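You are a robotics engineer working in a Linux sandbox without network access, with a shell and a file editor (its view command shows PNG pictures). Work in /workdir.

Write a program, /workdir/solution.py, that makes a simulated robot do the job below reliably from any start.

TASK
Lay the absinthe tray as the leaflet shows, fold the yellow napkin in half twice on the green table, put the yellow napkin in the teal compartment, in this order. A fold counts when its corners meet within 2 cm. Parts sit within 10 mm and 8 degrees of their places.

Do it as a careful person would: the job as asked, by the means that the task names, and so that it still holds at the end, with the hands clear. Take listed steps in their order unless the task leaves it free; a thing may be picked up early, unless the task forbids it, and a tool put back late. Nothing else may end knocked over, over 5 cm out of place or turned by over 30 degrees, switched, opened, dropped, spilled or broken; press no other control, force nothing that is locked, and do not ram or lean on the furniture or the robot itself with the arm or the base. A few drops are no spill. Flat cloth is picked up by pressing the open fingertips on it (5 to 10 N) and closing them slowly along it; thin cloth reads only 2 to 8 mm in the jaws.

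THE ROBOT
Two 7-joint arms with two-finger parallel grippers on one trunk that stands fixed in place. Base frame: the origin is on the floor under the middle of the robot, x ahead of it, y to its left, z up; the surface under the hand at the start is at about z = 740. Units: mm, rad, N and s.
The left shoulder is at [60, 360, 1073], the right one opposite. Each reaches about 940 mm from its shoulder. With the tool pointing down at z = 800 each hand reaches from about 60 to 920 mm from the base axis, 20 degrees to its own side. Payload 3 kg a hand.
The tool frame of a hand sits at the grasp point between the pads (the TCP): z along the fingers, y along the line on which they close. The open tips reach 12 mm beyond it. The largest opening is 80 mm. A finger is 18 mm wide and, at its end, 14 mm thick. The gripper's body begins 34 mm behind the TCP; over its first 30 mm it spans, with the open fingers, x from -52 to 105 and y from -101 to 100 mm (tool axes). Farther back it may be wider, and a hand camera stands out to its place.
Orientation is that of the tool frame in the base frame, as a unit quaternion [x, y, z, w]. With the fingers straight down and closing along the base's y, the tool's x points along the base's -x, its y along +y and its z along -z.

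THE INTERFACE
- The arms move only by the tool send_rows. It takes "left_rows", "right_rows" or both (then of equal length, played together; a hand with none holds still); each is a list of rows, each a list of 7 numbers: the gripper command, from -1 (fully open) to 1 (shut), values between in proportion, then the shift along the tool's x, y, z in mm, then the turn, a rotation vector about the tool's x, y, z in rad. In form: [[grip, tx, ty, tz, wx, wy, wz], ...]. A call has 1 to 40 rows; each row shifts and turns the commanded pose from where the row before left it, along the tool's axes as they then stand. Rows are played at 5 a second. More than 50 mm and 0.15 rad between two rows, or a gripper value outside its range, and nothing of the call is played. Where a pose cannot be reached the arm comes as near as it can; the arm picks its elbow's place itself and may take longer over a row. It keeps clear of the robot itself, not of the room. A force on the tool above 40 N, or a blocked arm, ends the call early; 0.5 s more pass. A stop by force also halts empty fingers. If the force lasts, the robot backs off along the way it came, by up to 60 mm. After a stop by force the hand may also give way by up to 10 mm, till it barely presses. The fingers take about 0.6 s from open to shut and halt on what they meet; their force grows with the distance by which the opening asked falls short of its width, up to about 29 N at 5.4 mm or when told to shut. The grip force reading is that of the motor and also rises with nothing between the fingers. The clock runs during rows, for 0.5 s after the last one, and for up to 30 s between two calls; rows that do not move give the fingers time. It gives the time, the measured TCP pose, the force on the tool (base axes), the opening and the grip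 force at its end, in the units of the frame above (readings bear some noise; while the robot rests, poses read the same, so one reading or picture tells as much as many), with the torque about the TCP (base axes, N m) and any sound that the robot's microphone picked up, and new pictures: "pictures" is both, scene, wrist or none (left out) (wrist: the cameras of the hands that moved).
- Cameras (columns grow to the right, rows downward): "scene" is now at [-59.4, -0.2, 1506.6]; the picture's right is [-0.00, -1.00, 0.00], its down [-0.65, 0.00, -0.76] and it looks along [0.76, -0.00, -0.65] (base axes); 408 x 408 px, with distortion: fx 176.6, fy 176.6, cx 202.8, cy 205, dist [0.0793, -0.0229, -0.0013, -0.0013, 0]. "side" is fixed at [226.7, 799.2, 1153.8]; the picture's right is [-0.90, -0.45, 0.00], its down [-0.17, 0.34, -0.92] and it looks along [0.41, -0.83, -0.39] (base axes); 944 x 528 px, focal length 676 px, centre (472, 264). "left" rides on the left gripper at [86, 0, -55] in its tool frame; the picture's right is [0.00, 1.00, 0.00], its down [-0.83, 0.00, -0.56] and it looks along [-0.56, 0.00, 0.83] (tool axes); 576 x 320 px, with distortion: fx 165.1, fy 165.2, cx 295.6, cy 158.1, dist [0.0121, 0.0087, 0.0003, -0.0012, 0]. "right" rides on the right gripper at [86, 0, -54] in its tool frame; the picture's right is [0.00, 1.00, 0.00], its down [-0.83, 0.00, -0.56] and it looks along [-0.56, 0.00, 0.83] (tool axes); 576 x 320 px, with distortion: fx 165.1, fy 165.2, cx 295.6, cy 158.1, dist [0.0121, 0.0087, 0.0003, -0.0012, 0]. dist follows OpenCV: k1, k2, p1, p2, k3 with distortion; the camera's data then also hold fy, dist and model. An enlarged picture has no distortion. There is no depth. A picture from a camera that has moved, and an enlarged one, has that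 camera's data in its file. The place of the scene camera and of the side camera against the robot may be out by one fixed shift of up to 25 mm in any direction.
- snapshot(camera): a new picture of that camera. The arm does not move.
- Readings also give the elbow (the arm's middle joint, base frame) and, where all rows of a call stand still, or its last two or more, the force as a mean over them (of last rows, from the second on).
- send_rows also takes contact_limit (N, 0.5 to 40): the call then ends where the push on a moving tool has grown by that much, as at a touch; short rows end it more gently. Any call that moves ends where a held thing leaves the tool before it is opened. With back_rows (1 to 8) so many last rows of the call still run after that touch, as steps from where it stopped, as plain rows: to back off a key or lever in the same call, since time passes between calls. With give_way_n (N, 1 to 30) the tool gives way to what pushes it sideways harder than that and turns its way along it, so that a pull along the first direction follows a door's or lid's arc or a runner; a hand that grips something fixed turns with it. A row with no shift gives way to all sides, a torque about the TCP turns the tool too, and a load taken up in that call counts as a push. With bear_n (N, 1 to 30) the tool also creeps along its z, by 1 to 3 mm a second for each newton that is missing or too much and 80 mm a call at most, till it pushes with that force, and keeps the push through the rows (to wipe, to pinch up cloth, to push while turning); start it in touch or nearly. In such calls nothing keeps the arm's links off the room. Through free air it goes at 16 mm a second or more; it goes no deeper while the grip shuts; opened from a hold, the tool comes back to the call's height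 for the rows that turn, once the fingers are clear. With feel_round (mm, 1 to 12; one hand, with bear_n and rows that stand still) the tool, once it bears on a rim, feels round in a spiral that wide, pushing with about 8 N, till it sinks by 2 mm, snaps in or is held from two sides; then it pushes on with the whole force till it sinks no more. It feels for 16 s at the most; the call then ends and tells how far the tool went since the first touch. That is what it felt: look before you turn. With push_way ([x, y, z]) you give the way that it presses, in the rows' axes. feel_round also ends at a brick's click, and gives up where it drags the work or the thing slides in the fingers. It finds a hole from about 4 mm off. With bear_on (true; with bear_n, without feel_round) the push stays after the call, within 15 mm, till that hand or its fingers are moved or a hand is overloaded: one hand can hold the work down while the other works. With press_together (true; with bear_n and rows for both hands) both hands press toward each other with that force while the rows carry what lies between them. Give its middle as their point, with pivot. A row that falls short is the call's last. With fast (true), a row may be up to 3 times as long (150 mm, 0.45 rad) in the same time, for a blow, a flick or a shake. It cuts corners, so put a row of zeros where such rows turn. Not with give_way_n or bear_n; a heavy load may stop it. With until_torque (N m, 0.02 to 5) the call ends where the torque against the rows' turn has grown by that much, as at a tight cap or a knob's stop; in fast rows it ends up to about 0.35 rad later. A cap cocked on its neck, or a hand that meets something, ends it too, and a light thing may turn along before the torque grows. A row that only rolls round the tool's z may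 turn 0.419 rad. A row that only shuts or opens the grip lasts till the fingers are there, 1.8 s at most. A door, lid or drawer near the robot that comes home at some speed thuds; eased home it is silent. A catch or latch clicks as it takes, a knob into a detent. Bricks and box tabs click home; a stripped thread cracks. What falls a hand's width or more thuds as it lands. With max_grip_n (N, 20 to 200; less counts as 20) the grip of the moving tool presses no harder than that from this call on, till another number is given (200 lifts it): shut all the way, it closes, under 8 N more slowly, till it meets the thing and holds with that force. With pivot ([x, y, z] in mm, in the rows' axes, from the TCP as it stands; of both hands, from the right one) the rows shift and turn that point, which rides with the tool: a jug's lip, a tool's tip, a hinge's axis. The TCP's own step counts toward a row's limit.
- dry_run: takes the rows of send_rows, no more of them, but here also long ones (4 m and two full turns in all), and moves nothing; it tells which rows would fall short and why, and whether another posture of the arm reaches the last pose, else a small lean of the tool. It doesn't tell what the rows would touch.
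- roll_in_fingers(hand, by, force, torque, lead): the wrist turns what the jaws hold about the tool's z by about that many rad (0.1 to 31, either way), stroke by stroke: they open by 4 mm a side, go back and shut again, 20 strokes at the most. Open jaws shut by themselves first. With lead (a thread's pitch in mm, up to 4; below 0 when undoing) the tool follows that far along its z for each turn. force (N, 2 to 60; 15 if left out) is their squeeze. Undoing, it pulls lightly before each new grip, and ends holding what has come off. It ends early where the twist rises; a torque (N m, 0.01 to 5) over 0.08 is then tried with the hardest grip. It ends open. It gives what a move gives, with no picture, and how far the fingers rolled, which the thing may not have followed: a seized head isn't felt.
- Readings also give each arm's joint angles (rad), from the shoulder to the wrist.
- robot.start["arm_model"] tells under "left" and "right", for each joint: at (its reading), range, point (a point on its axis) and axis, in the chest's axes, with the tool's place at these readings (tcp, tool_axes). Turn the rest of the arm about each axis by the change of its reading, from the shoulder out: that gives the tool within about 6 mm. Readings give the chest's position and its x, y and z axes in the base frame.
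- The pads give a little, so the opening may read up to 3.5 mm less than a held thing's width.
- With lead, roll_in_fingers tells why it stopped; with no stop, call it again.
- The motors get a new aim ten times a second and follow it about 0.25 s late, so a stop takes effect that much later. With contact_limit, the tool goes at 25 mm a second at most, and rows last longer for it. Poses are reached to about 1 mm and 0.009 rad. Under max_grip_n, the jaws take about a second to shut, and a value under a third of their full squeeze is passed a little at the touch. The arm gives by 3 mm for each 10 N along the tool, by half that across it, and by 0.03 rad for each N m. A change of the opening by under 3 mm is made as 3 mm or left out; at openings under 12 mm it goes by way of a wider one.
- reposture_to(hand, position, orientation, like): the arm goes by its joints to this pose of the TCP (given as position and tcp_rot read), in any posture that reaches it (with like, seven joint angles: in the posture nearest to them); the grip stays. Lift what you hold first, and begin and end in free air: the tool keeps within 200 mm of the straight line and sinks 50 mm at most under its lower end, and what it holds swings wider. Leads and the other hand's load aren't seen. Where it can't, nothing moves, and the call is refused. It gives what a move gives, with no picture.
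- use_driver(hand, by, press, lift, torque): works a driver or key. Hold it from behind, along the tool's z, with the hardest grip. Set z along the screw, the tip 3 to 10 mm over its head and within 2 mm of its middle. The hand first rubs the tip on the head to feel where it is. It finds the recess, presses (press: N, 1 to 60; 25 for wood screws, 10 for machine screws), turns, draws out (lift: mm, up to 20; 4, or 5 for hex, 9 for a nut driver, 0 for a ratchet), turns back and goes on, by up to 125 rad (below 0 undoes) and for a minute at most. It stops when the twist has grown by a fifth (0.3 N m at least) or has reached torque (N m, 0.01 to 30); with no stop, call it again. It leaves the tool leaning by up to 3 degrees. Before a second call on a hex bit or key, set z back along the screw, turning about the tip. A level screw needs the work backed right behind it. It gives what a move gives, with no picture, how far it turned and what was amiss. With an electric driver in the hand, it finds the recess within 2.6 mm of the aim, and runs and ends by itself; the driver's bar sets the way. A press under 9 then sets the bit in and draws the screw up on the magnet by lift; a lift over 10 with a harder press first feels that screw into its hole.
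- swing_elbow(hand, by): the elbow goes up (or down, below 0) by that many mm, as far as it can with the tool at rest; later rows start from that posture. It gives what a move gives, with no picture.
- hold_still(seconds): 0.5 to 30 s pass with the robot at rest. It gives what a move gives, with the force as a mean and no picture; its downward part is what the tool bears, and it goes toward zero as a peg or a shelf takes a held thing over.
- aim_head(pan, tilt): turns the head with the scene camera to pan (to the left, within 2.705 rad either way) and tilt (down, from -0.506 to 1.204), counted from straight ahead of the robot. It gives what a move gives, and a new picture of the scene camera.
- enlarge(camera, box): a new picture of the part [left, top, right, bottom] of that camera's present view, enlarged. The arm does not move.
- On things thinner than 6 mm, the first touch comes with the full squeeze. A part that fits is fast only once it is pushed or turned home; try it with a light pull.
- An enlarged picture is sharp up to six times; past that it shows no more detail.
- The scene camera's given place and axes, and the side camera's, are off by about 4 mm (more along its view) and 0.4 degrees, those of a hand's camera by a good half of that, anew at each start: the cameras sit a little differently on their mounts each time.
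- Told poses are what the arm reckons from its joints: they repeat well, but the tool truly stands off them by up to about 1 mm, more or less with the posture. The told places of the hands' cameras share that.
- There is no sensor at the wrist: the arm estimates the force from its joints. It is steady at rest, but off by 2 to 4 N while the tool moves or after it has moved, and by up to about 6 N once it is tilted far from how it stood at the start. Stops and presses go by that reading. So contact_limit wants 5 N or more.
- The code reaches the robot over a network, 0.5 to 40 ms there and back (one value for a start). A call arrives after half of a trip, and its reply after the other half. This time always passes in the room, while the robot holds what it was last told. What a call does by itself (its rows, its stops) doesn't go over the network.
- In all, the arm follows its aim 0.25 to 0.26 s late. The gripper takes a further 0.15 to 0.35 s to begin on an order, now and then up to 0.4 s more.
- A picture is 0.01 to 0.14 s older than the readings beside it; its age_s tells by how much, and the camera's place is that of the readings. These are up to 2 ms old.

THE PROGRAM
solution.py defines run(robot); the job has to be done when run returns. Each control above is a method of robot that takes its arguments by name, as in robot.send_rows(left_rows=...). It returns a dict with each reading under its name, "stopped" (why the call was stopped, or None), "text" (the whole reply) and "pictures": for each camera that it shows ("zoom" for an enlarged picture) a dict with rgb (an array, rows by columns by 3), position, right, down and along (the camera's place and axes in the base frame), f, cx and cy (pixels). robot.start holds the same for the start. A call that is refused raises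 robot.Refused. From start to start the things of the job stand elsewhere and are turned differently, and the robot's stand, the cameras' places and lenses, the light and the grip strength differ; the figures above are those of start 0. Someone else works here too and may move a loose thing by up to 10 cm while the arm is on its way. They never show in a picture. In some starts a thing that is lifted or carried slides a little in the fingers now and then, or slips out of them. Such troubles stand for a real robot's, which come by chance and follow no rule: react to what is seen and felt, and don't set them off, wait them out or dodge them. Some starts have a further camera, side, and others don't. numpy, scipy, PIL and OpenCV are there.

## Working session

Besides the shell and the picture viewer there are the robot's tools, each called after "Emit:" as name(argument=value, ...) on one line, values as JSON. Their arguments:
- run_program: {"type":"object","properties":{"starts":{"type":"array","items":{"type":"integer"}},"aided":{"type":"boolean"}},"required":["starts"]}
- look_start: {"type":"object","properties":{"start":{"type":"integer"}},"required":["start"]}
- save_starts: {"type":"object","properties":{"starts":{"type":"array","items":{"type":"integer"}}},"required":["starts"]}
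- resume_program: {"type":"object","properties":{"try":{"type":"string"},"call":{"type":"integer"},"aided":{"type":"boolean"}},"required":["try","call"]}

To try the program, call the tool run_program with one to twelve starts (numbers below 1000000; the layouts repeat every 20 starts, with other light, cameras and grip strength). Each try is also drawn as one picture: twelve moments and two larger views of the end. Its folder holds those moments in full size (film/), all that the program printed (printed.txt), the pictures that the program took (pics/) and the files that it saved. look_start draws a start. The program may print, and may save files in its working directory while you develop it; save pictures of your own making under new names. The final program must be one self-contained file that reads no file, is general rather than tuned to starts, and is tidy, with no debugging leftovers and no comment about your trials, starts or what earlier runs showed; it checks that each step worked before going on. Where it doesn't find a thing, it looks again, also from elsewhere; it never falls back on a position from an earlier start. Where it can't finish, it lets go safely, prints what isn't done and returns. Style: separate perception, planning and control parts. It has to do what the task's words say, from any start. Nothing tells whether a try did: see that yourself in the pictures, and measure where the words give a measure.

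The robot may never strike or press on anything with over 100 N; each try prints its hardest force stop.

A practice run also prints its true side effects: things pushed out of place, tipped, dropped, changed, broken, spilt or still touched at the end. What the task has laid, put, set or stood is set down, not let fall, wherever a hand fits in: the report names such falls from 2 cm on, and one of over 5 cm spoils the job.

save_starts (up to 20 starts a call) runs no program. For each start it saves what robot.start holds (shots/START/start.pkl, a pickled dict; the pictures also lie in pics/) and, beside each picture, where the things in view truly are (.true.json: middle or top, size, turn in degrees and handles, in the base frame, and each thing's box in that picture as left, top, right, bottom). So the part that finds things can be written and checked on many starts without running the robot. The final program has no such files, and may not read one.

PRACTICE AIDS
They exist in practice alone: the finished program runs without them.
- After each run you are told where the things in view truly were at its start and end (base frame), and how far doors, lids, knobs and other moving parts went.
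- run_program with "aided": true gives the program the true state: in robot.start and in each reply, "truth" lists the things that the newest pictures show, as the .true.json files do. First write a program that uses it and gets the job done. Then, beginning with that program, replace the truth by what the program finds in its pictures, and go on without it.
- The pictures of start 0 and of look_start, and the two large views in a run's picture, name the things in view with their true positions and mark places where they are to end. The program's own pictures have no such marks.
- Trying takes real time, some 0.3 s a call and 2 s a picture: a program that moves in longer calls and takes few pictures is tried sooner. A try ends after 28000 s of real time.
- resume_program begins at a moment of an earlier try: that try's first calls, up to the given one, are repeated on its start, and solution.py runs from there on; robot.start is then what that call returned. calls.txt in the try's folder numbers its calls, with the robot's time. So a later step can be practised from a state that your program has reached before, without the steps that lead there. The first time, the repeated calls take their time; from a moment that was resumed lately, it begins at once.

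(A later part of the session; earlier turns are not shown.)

```bash
cd /workdir; cat dev/trace.py; cat dev/snap.py dev/y.py dev/y2.py dev/ys.sh dev/b.sh; ls dev; ls runs | tail -30
```

```text
# ---- dev tracing
import pickle, os, time, traceback
KEYS = dict(carafe='carafe', saucer='saucer', glass='glass', spoon='slotted spoon', cube='cube', rest='rest', tray='tray', leaflet='leaflet', table='table', napkin='napkin')
def log(*a):
    open('log.txt', 'a').write(' '.join(np.array2string(x, precision=1, suppress_small=True, separator=',').replace(' ', '').replace('\n', '') if isinstance(x, np.ndarray) else '%.2f' % x if isinstance(x, float) else str(x) for x in a) + ' #%d\n' % getattr(DEV, 'calls', 0))
def true_frames(truth):
    out = {}
    for t in truth or []:
        for k, e in KEYS.items():
            if not t['name'].endswith(e): continue
            if k == 'napkin': out[k] = np.array(t['own_corners']); out['napkin_c'] = np.array(t['centre']); continue
            if k == 'table': out[k] = np.array([t['top'][0] - 350, t['top'][1], 740, 0.]); continue
            yaw = t['yaw'] * DEG + dict(spoon=math.pi, rest=math.pi / 2, leaflet=math.pi / 2).get(k, 0)
            f = np.array([*t['centre'][:2], t['foot_top_z'][0], wrap(yaw)])
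            if k == 'leaflet': f = placed(f, (-96.5, 0, 0, 0))
            out[k] = f
    return out
class DEV: truth = {}; n = 0; w = None; tag = ''; raw = []
def variant(tag):
    for i in range(999):
        try: os.mkdir('/tmp/var_%s_%d' % (tag, i)); return i
        except FileExistsError: pass
def hook(cls, name, before=None, after=None):
    f = getattr(cls, name)
    def g(self, *a, **k):
        if before: before(self, *a, **k)
        t = time.process_time(); r = f(self, *a, **k); DEV.cpu = time.process_time() - t
        if after: after(self, r, *a, **k)
        return r
    setattr(cls, name, g)
def _shoot(self, box):
    r = self.robot.enlarge(camera=self.name, box=list(map(float, box))); z = dict(r['pictures']['zoom']); DEV.raw = r.get('truth') or []; DEV.truth.update(true_frames(DEV.raw))
    os.makedirs('v', exist_ok=True); z['rgb'] = cv2.imencode('.png', z['rgb'])[1]; hand = self.name in HANDS
    pickle.dump(dict(pic=z, hand=self.name, tag=DEV.tag, truth=dict(DEV.truth), seen=list(true_frames(DEV.raw)), raw=DEV.raw, pose=self.stance()[0] if hand else None, opening=self.stance()[1] if hand else None, scene={k: v.copy() for k, v in DEV.w.scene.items()}), open('v/%03d_%s.pkl' % (DEV.n, DEV.tag), 'wb')); DEV.n += 1
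    return r['pictures']['zoom']
Camera.shoot = _shoot
def err(name, f):
    if name not in DEV.truth: return f
    d = f - DEV.truth[name]; d[3] = wrap(d[3], 2 * math.pi / SYMMETRY.get(name, 2 if name == 'rest' else 1)) / DEG * (SYMMETRY.get(name) != 24)
    return d * [1, name != 'table', 1, 1]
def nap(tag, *more):
    if 'napkin' not in DEV.truth: return log('NAP', tag, *more)
    C = DEV.truth['napkin']; L = seen_from([*C.mean(0), bearing(DEV.truth['napkin_c'] - C.mean(0)) + 45 * DEG], C)
    log('NAP', tag, 'S %.1f' % max(np.linalg.norm(a - b) for a in C for b in C), L[[0, 3, 2, 1], :2].round().astype(int), *more)
_locate = locate
def locate(name, *a):
    DEV.m = _locate(name, *a); return DEV.m
def settag(t): return lambda s, *a, **k: setattr(DEV, 'tag', t + ('_' + a[1] if t in ('find', 'hover') else ''))
for n_, t_ in dict(glance='survey', look_at='find', has_moved='hover', flat_napkin='flat', napkin_sides='side', strip='strip', loose_tips='tips', folded_napkin='folded', overhang='over', napkin_in_tray='end').items(): hook(Eyes, n_, settag(t_))
hook(Worker, '__init__', after=lambda s, r, *a: setattr(DEV, 'w', s))
hook(Eyes, 'confirm', after=lambda s, r, name, views, frame, reach, *a, **k: log('  see' if r else '  MISS', name, len(views), reach, 'fit', DEV.m.fit, 'err', err(name, DEV.m.frame), 'moved %.0f' % distance(frame, DEV.m.frame)))
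hook(Eyes, 'recognise', after=lambda s, r, name, views: log('  rec' if r else '  NOTFOUND', name, 'fit', DEV.m.fit, 'err', err(name, s.scene.get(name, DEV.m.frame)), 'cpu', DEV.cpu))
hook(Eyes, 'has_moved', after=lambda s, r, hand, name: log('  HASMOVED' if r else '  stays', name, 'best', DEV.m.fit, err(name, DEV.m.frame), 'open', DEV.w.arms.opening(hand)))
hook(Eyes, 'napkin_sides', after=lambda s, r: log('NAP sides err', (r - DEV.truth.get('napkin', 0))[:, :2]))
hook(Eyes, 'strip', after=lambda s, r, *a: log('NAP strip', r[3] / DEG, seen_from(r, DEV.truth['napkin'])[[0, 3, 2, 1], :2].round().astype(int) if 'napkin' in DEV.truth else ''))
hook(Eyes, 'loose_tips', after=lambda s, r, p: nap('tips', 'seen %.1f' % np.linalg.norm(r - r[:, None], axis=-1).max(), 'n', len(r), 'x-F %.0f' % (r[0, 0] - s.scene['table'][0])))
hook(Eyes, 'folded_napkin', after=lambda s, r, *a: nap('folded'))
hook(Eyes, 'overhang', after=lambda s, r, *a: nap('over', 'hang %.0f' % (s.scene['table'][0] - r[0]), 'Ferr', err('table', s.scene['table'])[0]))
hook(Eyes, 'napkin_in_tray', after=lambda s, r, *a: nap('end', r, 'centre', (seen_from(DEV.truth['tray'], DEV.truth['napkin_c']) - COMPARTMENT) if 'napkin' in DEV.truth else '', 't', DEV.w.arms.reading['time_s']))
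hook(NapkinFolder, 'check_pinches', before=lambda s, *a: log('NAP pinch', s.arms.opening('left'), s.arms.opening('right')))
hook(NapkinFolder, 'clamp', after=lambda s, r, *a: log('NAP clamp', r, s.arms.opening('right'), 'lean %.0f' % (s.arms.pose('right')[5] / DEG), 'F', np.array(s.arms.reading['right_contact_force'])))
hook(Planner, 'next_transfer', after=lambda s, m, name, n: log('PLAN', name, m.hand, 'cost %.1f' % m.cost, 'spot', m.spot, 'yaw %.0f pitch %.0f rel roll %.0f spin %.0f' % (wrap(m.grasp[3] + s.scene[name][3]) / DEG, m.grasp[4] / DEG, m.release[5] / DEG, m.spin / DEG), 'cpu %.1f' % DEV.cpu))
def _played(self, r, paths, **kw):
    for h, p in paths.items():
        e = self.pose(h)[:3] - p[-1][:3]
        if (r or np.linalg.norm(e) > 4) and 'bear_n' not in kw: log('  STOP', h, str(r)[:70], e, self.pose(h), self.angles(h), [t[:150] for t in self.reading['text'].split('\n') if 'short' in t])
hook(Arms, 'play', after=_played)
hook(Arms, 'reposture', after=lambda s, r, hand, pose, like: r or log('  REFUSED reposture', hand, pose))
def _inspected(s, r, move):
    n = move.name; T = DEV.truth
    e = seen_from(T['tray'], T[n]) - [*PLACES[n], 0] if n in T else np.zeros(4); e[3] = wrap(e[3], 2 * math.pi / SYMMETRY[n]) / DEG * (SYMMETRY[n] < 24)
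    log('LAID' if r else 'OFF', n, 'misfit', float(s.planner.misfit(n)), 'true', e, 't', s.arms.reading['time_s'])
hook(TrayLayer, 'inspect', after=_inspected)
hook(ClothPlanner, 'lane', after=lambda s, r, *a: log('LANE F', s.scene['table'][0], r[:2], 'cpu %.1f' % DEV.cpu))
_print = print
def print(*a, **k): _print(*a, **k); log('PRINT', *a)
hook(Arms, 'press', before=lambda s, hand, force, touch: log('NAP press', hand, force))
hook(NapkinFolder, 'pinch_up', after=lambda s, r, hand, *a: log('NAP took', hand, s.arms.opening(hand)))
hook(TrayLayer, 'measure_tray', before=lambda s: setattr(DEV, 'tag', 'rings'))
def hang(tag, s):
    DEV.tag = 'hang'; s.eyes.head.look(s.arms.pose('right')[:3] - UP * 80, 300); p = s.arms.pose('right')
    if 'napkin_c' in DEV.truth: log('NAP', tag, 'centre in hand', seen_from(p[:4], DEV.truth['napkin_c']), 'corners', seen_from(p[:4], DEV.truth['napkin'].mean(0)), 'lean', p[4:] / DEG)
def _wait(s, r, hands, rows, **k):
    if DEV.calls and list(hands) == ['right'] and s.opening('right') < 12 and 'cube' in DEV.w.laid + DEV.skip: hang('hanging', DEV.w); hang('hanging', DEV.w)
DEV.skip = []
hook(Arms, 'wait', after=_wait)
def _clamped(s, r, *a):
    if r and 'napkin' in DEV.truth: log('NAP diagonal %.1f' % (bearing(DEV.truth['napkin_c'] - DEV.truth['napkin'].mean(0)) / DEG), 'off %.1f' % (DEV.truth['napkin'].mean(0)[1] - s.arms.pose('right')[1]))
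hook(NapkinFolder, 'clamp', after=_clamped)
def _laid(s, r, *a):
    if 'napkin' not in DEV.truth: return
    f = placed(DEV.truth['tray'], (*COMPARTMENT, 0)); c = seen_from(f, DEV.truth['napkin'].mean(0)); f[3] += round((bearing(c) - 45 * DEG) / (90 * DEG)) * 90 * DEG + 45 * DEG
    log('NAP lies centre', seen_from(f, DEV.truth['napkin_c']), 'corners', seen_from(f, DEV.truth['napkin'].mean(0)), 'way %.0f' % (wrap(f[3]) / DEG))
hook(Eyes, 'napkin_in_tray', after=_laid)
REPLAY = None
class Tape:
    """Records replies; with REPLAY = (folder, n) the first n calls are answered from that folder's tape."""
    def __init__(s, robot):
        s.robot, s.Refused, s.out, s.n = robot, robot.Refused, open('tape.pkl', 'wb'), 0
        s.src = REPLAY and open(REPLAY[0] + '/tape.pkl', 'rb'); s.start = s.keep(s.read() if REPLAY else robot.start)
    def read(s):
        r = pickle.load(s.src)
        if isinstance(r, dict):
            for p in r.get('pictures', {}).values(): p['rgb'] = cv2.imdecode(p['rgb'], 1)
        return r
    def keep(s, r):
        c = r if isinstance(r, str) else {**r, 'pictures': {k: {**p, 'rgb': cv2.imencode('.png', p['rgb'])[1]} for k, p in (r.get('pictures') or {}).items()}}
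        pickle.dump(c, s.out); s.out.flush(); return r
    def __getattr__(s, name):
        def call(**kw):
            s.n += 1; DEV.calls = s.n
            if REPLAY and s.n <= REPLAY[1]: r = s.read()
            else:
                try: r = getattr(s.robot, name)(**kw)
                except s.Refused as e: r = str(e)
            if isinstance(s.keep(r), str): raise s.Refused(r)
            return r
        return call
DEV.calls = 0
_run = run
def run(robot):
    try:
        if 'setup' in globals(): setup()
        _run(robot if os.path.isdir('/tmp/fake') and os.getcwd().startswith('/tmp/fake') else Tape(robot))
    except Exception: log(traceback.format_exc()); print('EXC')

def snap(tag, point, span, cams=('side', 'scene')):
    w = DEV.w; DEV.tag = tag; point = np.array(point[:3], float)
    for c in cams:
        if c in HANDS: w.eyes.look(c, point, span)
        elif c in w.arms.robot.start['pictures']: Camera(w.arms.robot, c).look(point, span)

# ---- cloth-only harness with true perception
def head_truth(point, span, tag):
    DEV.tag = tag; DEV.w.eyes.head.look(np.array(point[:3], float), span); return DEV.truth['napkin']
def begin(robot):
    w = Worker(robot); f = NapkinFolder(w); DEV.truth.update(true_frames(robot.start['truth']))
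    w.scene.update({k: v for k, v in DEV.truth.items() if not k.startswith('napkin')}); w.eyes.napkin = DEV.truth['napkin'] * [1, 1, 0] + UP * 741
    f.look_at_napkin = lambda *a: None
    w.eyes.flat_napkin = lambda hand: w.eyes.napkin; w.eyes.napkin_sides = lambda: w.eyes.napkin
    def strip(hand, way):
        C = head_truth(w.eyes.napkin.mean(0), 330, 'strip'); NL, NR, FR, FL = C
        r = np.array([*C.mean(0)[:2], 741, bearing(NL + FL - NR - FR) - math.pi / 2]); r = placed(r, (-1.5, 2, 0, 0))
        log('NAP strip', r[3] / DEG, seen_from(r, C)[[0, 3, 2, 1], :2].round().astype(int)); return r
    w.eyes.strip = strip
    return w, f
def final(point, tag='free'):
    w = DEV.w
    w.arms.play({h: [shifted(w.arms.pose(h), (0, 170 * SIDE[h], 1020 - w.arms.pose(h)[2]))] for h in HANDS})
    head_truth(point, 260, tag); nap(tag); snap(tag, point, 200, ('side',))
def run(robot):
    try: trial(Tape(robot))
    except Exception: log(traceback.format_exc()); print('EXC')
SWERVES[:] = [30]
def make(at, bias, opening=46, force=3, rise=28.5):
    def pinch_crease(self, strip):
        arms, pinches = self.arms, self.planner.crease_pinches(strip); across = heading(strip[3])
        pinches['right'] = shifted(pinches['right'], across * (at - 128) + heading(strip[3] + math.pi / 2) * (bias + 2))
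        self.worker.travel('left', shifted(pinches['left'], UP * 150 - 60 * across), 60)
        self.worker.travel('right', shifted(pinches['right'], UP * 150 + 40 * across), opening)
        for heights in ((60, 82), (24, 41)):
            arms.move({hand: [shifted(pinches[hand], UP * z)] for hand, z in zip(HANDS, heights)}, step=30)
        self.pinch_up('left', pinches['left'], 60, (7,))
        arms.nudge({'left': UP * rise}, step=10, rest=2); Q = placed(strip, (at, bias, 5)); snap('t', Q, 110, ('right',))
        arms.play({'right': [shifted(pinches['right'], UP * 19)]}, step=11, rest=2)
        arms.press('right', force, TABLE + 15.4); log('NAP z %.1f' % arms.pose('right')[2]); snap('t', Q, 110, ('right',))
        arms.jaws(['right'], 0, jaw_step=4, rest=3); log('NAP took right', arms.opening('right')); snap('t', Q, 110, ('right',))
        arms.nudge({'right': UP * 1.5})
        height = arms.pose('right')[2] + 25 - strip[2]
        arms.play({hand: [shifted(pose, UP * height)] for hand, pose in pinches.items()}, step=10); snap('t', Q + UP * 20, 110, ('right',))
    NapkinFolder.pinch_crease = pinch_crease
def trial(robot):
    v = variant('y2'); w, f = begin(robot); f.fold_first()
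    k = ((120, 128, 138)[v % 3], (-13, -8, 3, 8)[v // 3 % 4]); log('VARIANT', '%d/%d' % k)
    make(*k); f.fold_second(); final(f.eyes.napkin.mean(0))
cd /workdir; date; for r in runs/$1*; do echo "${r##*start} $(grep -hE 'VARIANT' $r/log.txt | sed 's/ #.*//; s/VARIANT //') $(grep -hE "NAP (${2:-z|pinch|free})|Error|Trouble" $r/log.txt | sed 's/ #.*//; s/NAP //' | tr '\n' '|')"; done | sort -k2,2V
#!/bin/bash
cd /workdir; cat src/0_head.py src/1_geometry.py src/2_perception.py src/3_planning.py src/3b_cloth_planning.py src/4_control.py src/5_task.py src/6_cloth.py "$@" > solution.py
aided_eyes.py
b.sh
b_aided.sh
c1.py
c2.py
c3.py
c4.py
e1.py
e10.py
e11.py
e12.py
e13.py
e14.py
e15.py
e16.py
e17.py
e18.py
e19.py
e2.py
e20.py
e21.py
e22.py
e23.py
e24.py
e25.py
e26.py
e27.py
e28.py
e29.py
e3.py
e30.py
e31.py
e32.py
e33.py
e34.py
e35.py
e36.py
e37.py
e38.py
e4.py
e5.py
e6.py
e7.py
e8.py
e9.py
f2.py
fake.py
fk.sh
geo.py
h1.py
hand.py
k1.py
lib.py
logs.py
mont.py
off.py
p1.py
pk.py
plan_test.py
prof.py
pv.py
run.sh
snap.py
stat.py
strip.py
t_cl.py
t_find.py
t_head.py
t_head2.py
t_held.py
t_sp.py
t_surv.py
t_surv2.py
tape.py
tr.py
trace.py
v1.py
wid.py
x1.py
y.py
y1.py
y2.py
ys.sh
066_start433
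066_start434
066_start435
066_start436
066_start437
067_start436
068_start441
068_start444
068_start445
068_start448
068_start459
068_start461
068_start464
068_start465
068_start468
068_start479
068_start481
068_start484
069_start485
069_start488
069_start499
069_start501
069_start504
069_start505
069_start508
069_start519
069_start521
069_start524
069_start525
069_start528
```

```bash
cd /workdir; for r in runs/065* runs/066*; do s=${r##*start}; echo "== $r layout $((s%20))"; grep -hE "LANE|NAP (over|clamp|diag|lies|end|hanging|folded)|PRINT|REFUSED" $r/log.txt | cut -c1-170 | tail -9; done 2>&1 | head -230
```

```text
== runs/065_start420 layout 0
LANE F 368.37 [612.4,-20.] cpu 0.2
LANE F 368.37 [606.4,100.] cpu 0.2
NAP folded S 12.2 [[6,4],[1,0],[-2,-5],[-4,1]]
NAP over S 11.2 [[6,4],[0,0],[-1,-4],[-5,1]] hang 37 Ferr -0.21
NAP clamp True 3.20 lean 32 F [1.8,1.8,3.3]
NAP end S 17.6 [[8,8],[-1,2],[-3,-5],[-4,-4]] True centre [0.3,3.7,4.] t 422.40
== runs/065_start421 layout 1
PRINT Looking again: stopped in row 5 (right hand): the held thing left the tool; the commanded pose is now the measured one
PRINT Looking again: stopped in row 4 (right hand): the held thing left the tool; the commanded pose is now the measured one
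LANE F 318.89 [522.9,-40.] cpu 0.2
LANE F 318.89 [556.9,80.] cpu 0.2
NAP folded S 10.2 [[4,6],[0,-3],[-2,-3],[-3,0]]
NAP over S 10.2 [[4,6],[0,-4],[-1,-2],[-3,0]] hang 34 Ferr -1.29
NAP clamp True 6.50 lean 32 F [0.7,-0.6,4.1]
NAP end S 11.0 [[0,7],[0,-4],[0,-3],[0,-1]] False centre [-9.6,15.9,3.] t 565.00
PRINT Not done: putting the napkin in the teal compartment (the napkin is not seen lying within the compartment)
== runs/065_start422 layout 2
PRINT Looking again: stopped in row 9 (right hand): the held thing left the tool; the commanded pose is now the measured one
PRINT Looking again: stopped in row 10 (left hand): the held thing left the tool; the commanded pose is now the measured one
LANE F 414.32 [618.3,20.] cpu 0.2
LANE F 414.32 [612.3,120.] cpu 0.1
NAP folded S 8.5 [[4,-1],[1,-2],[-1,0],[-3,4]]
NAP over S 8.2 [[4,0],[0,-3],[-1,0],[-3,3]] hang 35 Ferr -1.44
NAP clamp True 4.80 lean 32 F [3.1,-2.3,3.6]
NAP end S 13.6 [[1,3],[-1,-1],[0,-1],[0,-1]] True centre [10.8,6.2,3.] t 533.50
== runs/065_start423 layout 3
LANE F 367.07 [571.1,-20.] cpu 0.2
LANE F 367.07 [565.1,60.] cpu 0.2
NAP folded S 38.2 [[7,-13],[-1,-16],[-5,8],[-1,22]]
NAP over S 39.2 [[8,-14],[-1,-17],[-6,8],[-1,22]] hang 33 Ferr 0.33
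NAP clamp False 80.00 lean 16 F [0.3,-0.6,-0.4]
NAP folded S 36.8 [[6,-9],[-6,-14],[-2,3],[2,19]]
NAP over S 37.4 [[6,-8],[-6,-13],[-2,2],[2,19]] hang 33 Ferr 0.29
NAP clamp True 6.50 lean 32 F [1.4,-1.1,3.5]
NAP end S 63.5 [[42,0],[-18,-20],[-11,2],[-12,18]] True centre [-29.3,-8.,11.] t 634.20
== runs/065_start424 layout 4
PRINT Looking again: stopped in row 3 (right hand): the held thing left the tool; the commanded pose is now the measured one
LANE F 413.48 [617.5,-40.] cpu 0.2
LANE F 413.48 [611.5,60.] cpu 0.1
NAP folded S 13.0 [[8,1],[0,2],[-4,-4],[-5,1]]
NAP over S 13.3 [[8,2],[0,1],[-4,-3],[-4,0]] hang 41 Ferr -1.29
NAP clamp True 6.10 lean 32 F [3.3,-0.4,1.1]
NAP end S 14.6 [[8,6],[-2,1],[-2,-4],[-4,-3]] True centre [10.4,16.,3.] t 512.90
== runs/065_start425 layout 5
PRINT Looking again: the glass is not where it was
PRINT Looking again: the glass is not where it was
PRINT Looking again: the glass is not where it was
PRINT Looking again: the glass is not where it was
PRINT Looking again: the glass is not where it was
PRINT Looking again: the glass is not where it was
PRINT Looking again: the glass is not where it was
PRINT Looking again: the glass is not where it was
PRINT Not done: laying the tray, the first fold, the second fold, putting the napkin in the teal compartment (given up after 40 tries)
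== runs/066_start426 layout 6
NAP folded S 11.0 [[7,3],[-1,-5],[-3,0],[-3,3]] #173
PRINT Looking again: the right hand fell short #175
NAP folded S 11.0 [[7,3],[-1,-5],[-3,0],[-3,3]] #194
PRINT Looking again: the right hand fell short #196
NAP folded S 11.0 [[7,3],[-1,-5],[-3,0],[-3,3]] #215
PRINT Looking again: the right hand fell short #217
NAP folded S 11.0 [[7,3],[-1,-5],[-3,0],[-3,3]] #235
PRINT Looking again: the right hand fell short #237
PRINT Not done: putting the napkin in the teal compartment (given up after 4 tries) #252
== runs/066_start427 layout 7
LANE F 367.16 [565.2,200.] cpu 0.2 #157
NAP folded S 18.2 [[7,7],[2,-3],[-5,-6],[-4,1]] #166
NAP over S 17.2 [[8,7],[1,-3],[-5,-5],[-5,1]] hang 37 Ferr -0.29 #177
NAP clamp True 5.20 lean 32 F [3.4,1.5,3.2] #181
NAP diagonal -5.7 off 0.9 #181
NAP hanging centre in hand [-7.6,0.1,-77.2] corners [1.7,-0.4,18.] lean [0.,-0.1] #186
NAP hanging centre in hand [-7.6,0.1,-77.2] corners [1.7,-0.4,18.] lean [0.,-0.1] #187
NAP end S 18.2 [[6,9],[-2,-1],[-3,-6],[0,-2]] True centre [-12.4,-5.9,3.] t 394.30 #192
NAP lies centre [4.6,12.9,3.] corners [92.7,-4.,10.2] way 97 #192
== runs/066_start428 layout 8
LANE F 463.39 [661.4,60.] cpu 0.2 #216
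NAP folded S 21.6 [[8,10],[-1,-4],[-4,-8],[-4,1]] #233
NAP over S 22.4 [[8,11],[0,-4],[-4,-8],[-4,1]] hang 44 Ferr 0.83 #244
NAP clamp True 5.00 lean 32 F [-0.2,-0.5,2.7] #248
NAP diagonal -5.0 off -1.5 #248
NAP hanging centre in hand [-8.,-0.3,-68.6] corners [0.1,0.4,23.9] lean [-0.1,0.3] #253
NAP hanging centre in hand [-8.,-0.3,-68.6] corners [0.1,0.4,23.9] lean [-0.1,0.3] #254
NAP end S 25.5 [[7,15],[-2,-1],[-4,-8],[-2,-5]] True centre [-12.9,9.9,4.] t 540.10 #259
NAP lies centre [16.2,2.1,4.] corners [108.,-7.3,2.] way 50 #259
== runs/066_start429 layout 9
LANE F 370.56 [568.6,60.] cpu 0.2 #193
NAP folded S 17.2 [[7,6],[3,-1],[-4,-8],[-6,3]] #203
NAP over S 17.1 [[6,6],[3,-1],[-4,-7],[-5,3]] hang 27 Ferr -1.08 #212
NAP clamp True 2.90 lean 32 F [1.6,0.,4.9] #216
NAP diagonal -3.1 off -0.4 #216
NAP hanging centre in hand [2.4,-1.6,-88.2] corners [-2.,0.,5.5] lean [0.,-0.1] #221
NAP hanging centre in hand [2.4,-1.6,-88.2] corners [-2.,0.,5.5] lean [0.,-0.1] #222
NAP end S 18.1 [[5,8],[2,2],[-2,-8],[-5,-2]] True centre [0.,-7.,3.] t 486.80 #228
NAP lies centre [-4.9,-4.9,3.] corners [83.4,-0.4,2.] way 135 #228
== runs/066_start430 layout 10
NAP folded S 48.8 [[-3,-10],[-4,-20],[-10,6],[17,24]] #209
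NAP over S 47.9 [[-2,-10],[-4,-19],[-11,6],[17,24]] hang 27 Ferr -0.45 #220
NAP clamp True 6.40 lean 22 F [1.6,0.6,2.7] #226
NAP diagonal 5.9 off 4.6 #226
NAP hanging centre in hand [4.2,29.3,-150.8] corners [25.5,65.2,-116.8] lean [-0.2,0.2] #232
NAP hanging centre in hand [4.2,29.3,-150.8] corners [25.5,65.2,-116.8] lean [-0.2,0.2] #233
NAP end S 99.3 [[33,22],[37,-50],[-46,4],[-25,25]] False centre [27.8,-20.4,9.] t 494.30 #238
NAP lies centre [-34.1,-5.2,9.] corners [43.7,-29.,2.] way 54 #238
PRINT Not done: putting the napkin in the teal compartment (the napkin is not seen lying within the compartment) #238
== runs/066_start431 layout 11
LANE F 469.05 [667.,40.] cpu 0.1 #250
NAP folded S 13.0 [[6,5],[1,-3],[-3,-4],[-4,1]] #261
NAP over S 13.2 [[6,5],[1,-3],[-4,-4],[-4,1]] hang 38 Ferr -1.10 #272
NAP clamp True 3.20 lean 32 F [-0.9,0.2,4.8] #276
NAP diagonal -0.6 off -0.6 #276
NAP hanging centre in hand [-1.2,-1.4,-75.4] corners [-0.9,-0.6,20.6] lean [-0.,-0.1] #281
NAP hanging centre in hand [-1.2,-1.4,-75.4] corners [-0.9,-0.6,20.6] lean [-0.,-0.1] #282
NAP end S 14.9 [[6,8],[-1,-1],[-3,-4],[-2,-2]] True centre [-6.3,-1.3,3.] t 580.30 #287
NAP lies centre [3.5,5.4,3.] corners [94.9,-3.,8.5] way 58 #287
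== runs/066_start432 layout 12
NAP clamp False 79.40 lean 22 F [1.4,-1.,0.2] #247
NAP folded S 45.1 [[14,6],[17,-18],[-22,-1],[-9,12]] #249
NAP over S 45.1 [[14,6],[17,-18],[-22,-1],[-9,12]] hang 39 Ferr -0.41 #252
NAP clamp True 2.90 lean 23 F [-0.3,-6.1,26.2] #258
NAP diagonal -4.3 off -4.6 #258
NAP hanging centre in hand [-0.1,1.6,-82.5] corners [-4.3,16.3,-12.8] lean [0.,-0.] #263
NAP hanging centre in hand [-0.1,1.6,-82.5] corners [-4.3,16.3,-13.] lean [0.,-0.] #264
NAP end S 96.5 [[8,25],[22,-65],[-22,13],[-7,27]] True centre [15.4,-12.2,14.] t 555.60 #269
NAP lies centre [-19.5,-2.3,14.] corners [50.9,22.5,2.2] way -95 #269
== runs/066_start433 layout 13
LANE F 368.05 [566.1,60.] cpu 0.2 #276
NAP folded S 30.6 [[9,-12],[-1,-16],[-5,14],[-3,14]] #286
NAP over S 30.8 [[8,-12],[-2,-16],[-4,13],[-2,14]] hang 36 Ferr -0.25 #297
NAP clamp True 3.50 lean 33 F [3.4,-3.5,3.6] #301
NAP diagonal 9.3 off -5.0 #301
NAP hanging centre in hand [7.7,-4.6,-82.7] corners [-3.5,2.,9.] lean [-3.1,7.2] #306
NAP hanging centre in hand [7.7,-4.6,-82.7] corners [-3.5,2.,9.] lean [-3.1,7.2] #307
NAP end S 26.0 [[8,-11],[-1,-12],[-6,11],[0,12]] True centre [13.6,8.4,6.] t 655.30 #312
NAP lies centre [-3.7,-15.6,6.] corners [83.8,8.7,1.] way -160 #312
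== runs/066_start434 layout 14
LANE F 415.32 [613.3,60.] cpu 0.1 #177
NAP folded S 33.3 [[5,3],[-3,-4],[-11,-13],[9,14]] #215
NAP over S 33.4 [[5,3],[-3,-3],[-11,-13],[9,14]] hang 38 Ferr -0.72 #226
NAP clamp True 4.80 lean 32 F [2.6,-0.9,3.2] #230
NAP diagonal 7.8 off -15.4 #230
NAP hanging centre in hand [-3.1,-1.3,-73.8] corners [-14.1,0.8,21.] lean [0.,-0.2] #234
NAP hanging centre in hand [-3.1,-1.3,-73.8] corners [-14.1,0.8,21.] lean [0.,-0.2] #235
NAP end S 29.4 [[3,6],[-3,-3],[-8,-14],[8,10]] True centre [-1.7,0.7,3.] t 520.30 #240
NAP lies centre [-0.7,1.7,3.] corners [91.6,17.1,1.2] way -145 #240
== runs/066_start435 layout 15
LANE F 462.45 [660.4,60.] cpu 0.2 #175
NAP folded S 12.2 [[7,3],[2,-6],[-4,0],[-5,3]] #185
NAP over S 12.4 [[7,2],[2,-6],[-4,0],[-5,3]] hang 44 Ferr -0.91 #196
NAP clamp True 5.60 lean 32 F [2.5,-0.4,3.3] #200
NAP diagonal 6.4 off 0.7 #200
NAP hanging centre in hand [9.8,-0.2,-73.6] corners [2.,-0.,20.6] lean [-0.2,-0.3] #204
NAP hanging centre in hand [9.8,-0.2,-73.6] corners [2.,-0.,20.6] lean [-0.2,-0.3] #205
NAP end S 17.0 [[8,5],[1,-3],[-2,-1],[-7,-1]] True centre [6.8,11.4,4.] t 458.50 #210
NAP lies centre [3.3,-12.9,4.] corners [93.3,1.3,5.] way 1 #210
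== runs/066_start436 layout 16
NAP clamp False 80.00 lean 22 F [1.4,0.4,0.5] #205
NAP folded S 48.8 [[3,-12],[13,-22],[-6,14],[-11,19]] #208
NAP over S 48.8 [[3,-12],[13,-22],[-6,14],[-11,19]] hang 39 Ferr -0.84 #210
NAP clamp True 5.20 lean 23 F [2.6,1.3,18.2] #216
NAP diagonal 8.4 off -1.9 #216
NAP hanging centre in hand [9.8,0.5,-83.7] corners [18.1,23.8,-49.] lean [-0.1,-0.] #220
NAP hanging centre in hand [9.8,0.5,-83.7] corners [18.2,24.,-49.] lean [-0.1,-0.] #221
NAP end S 91.5 [[53,34],[3,-34],[-22,-5],[-34,4]] True centre [-9.3,4.1,7.] t 451.60 #226
NAP lies centre [3.7,-9.5,7.] corners [84.5,-20.,0.8] way 117 #226
== runs/066_start437 layout 17
NAP folded S 14.0 [[6,4],[2,-3],[-5,-5],[-3,3]] #178
PRINT Looking again: the right hand fell short #180
NAP folded S 14.0 [[6,4],[2,-3],[-5,-5],[-3,3]] #198
PRINT Looking again: the right hand fell short #200
NAP folded S 14.0 [[6,4],[2,-3],[-5,-5],[-3,3]] #219
PRINT Looking again: the right hand fell short #221
NAP folded S 14.0 [[6,4],[2,-3],[-5,-5],[-3,3]] #239
PRINT Looking again: the right hand fell short #241
PRINT Not done: putting the napkin in the teal compartment (given up after 4 tries) #256
```

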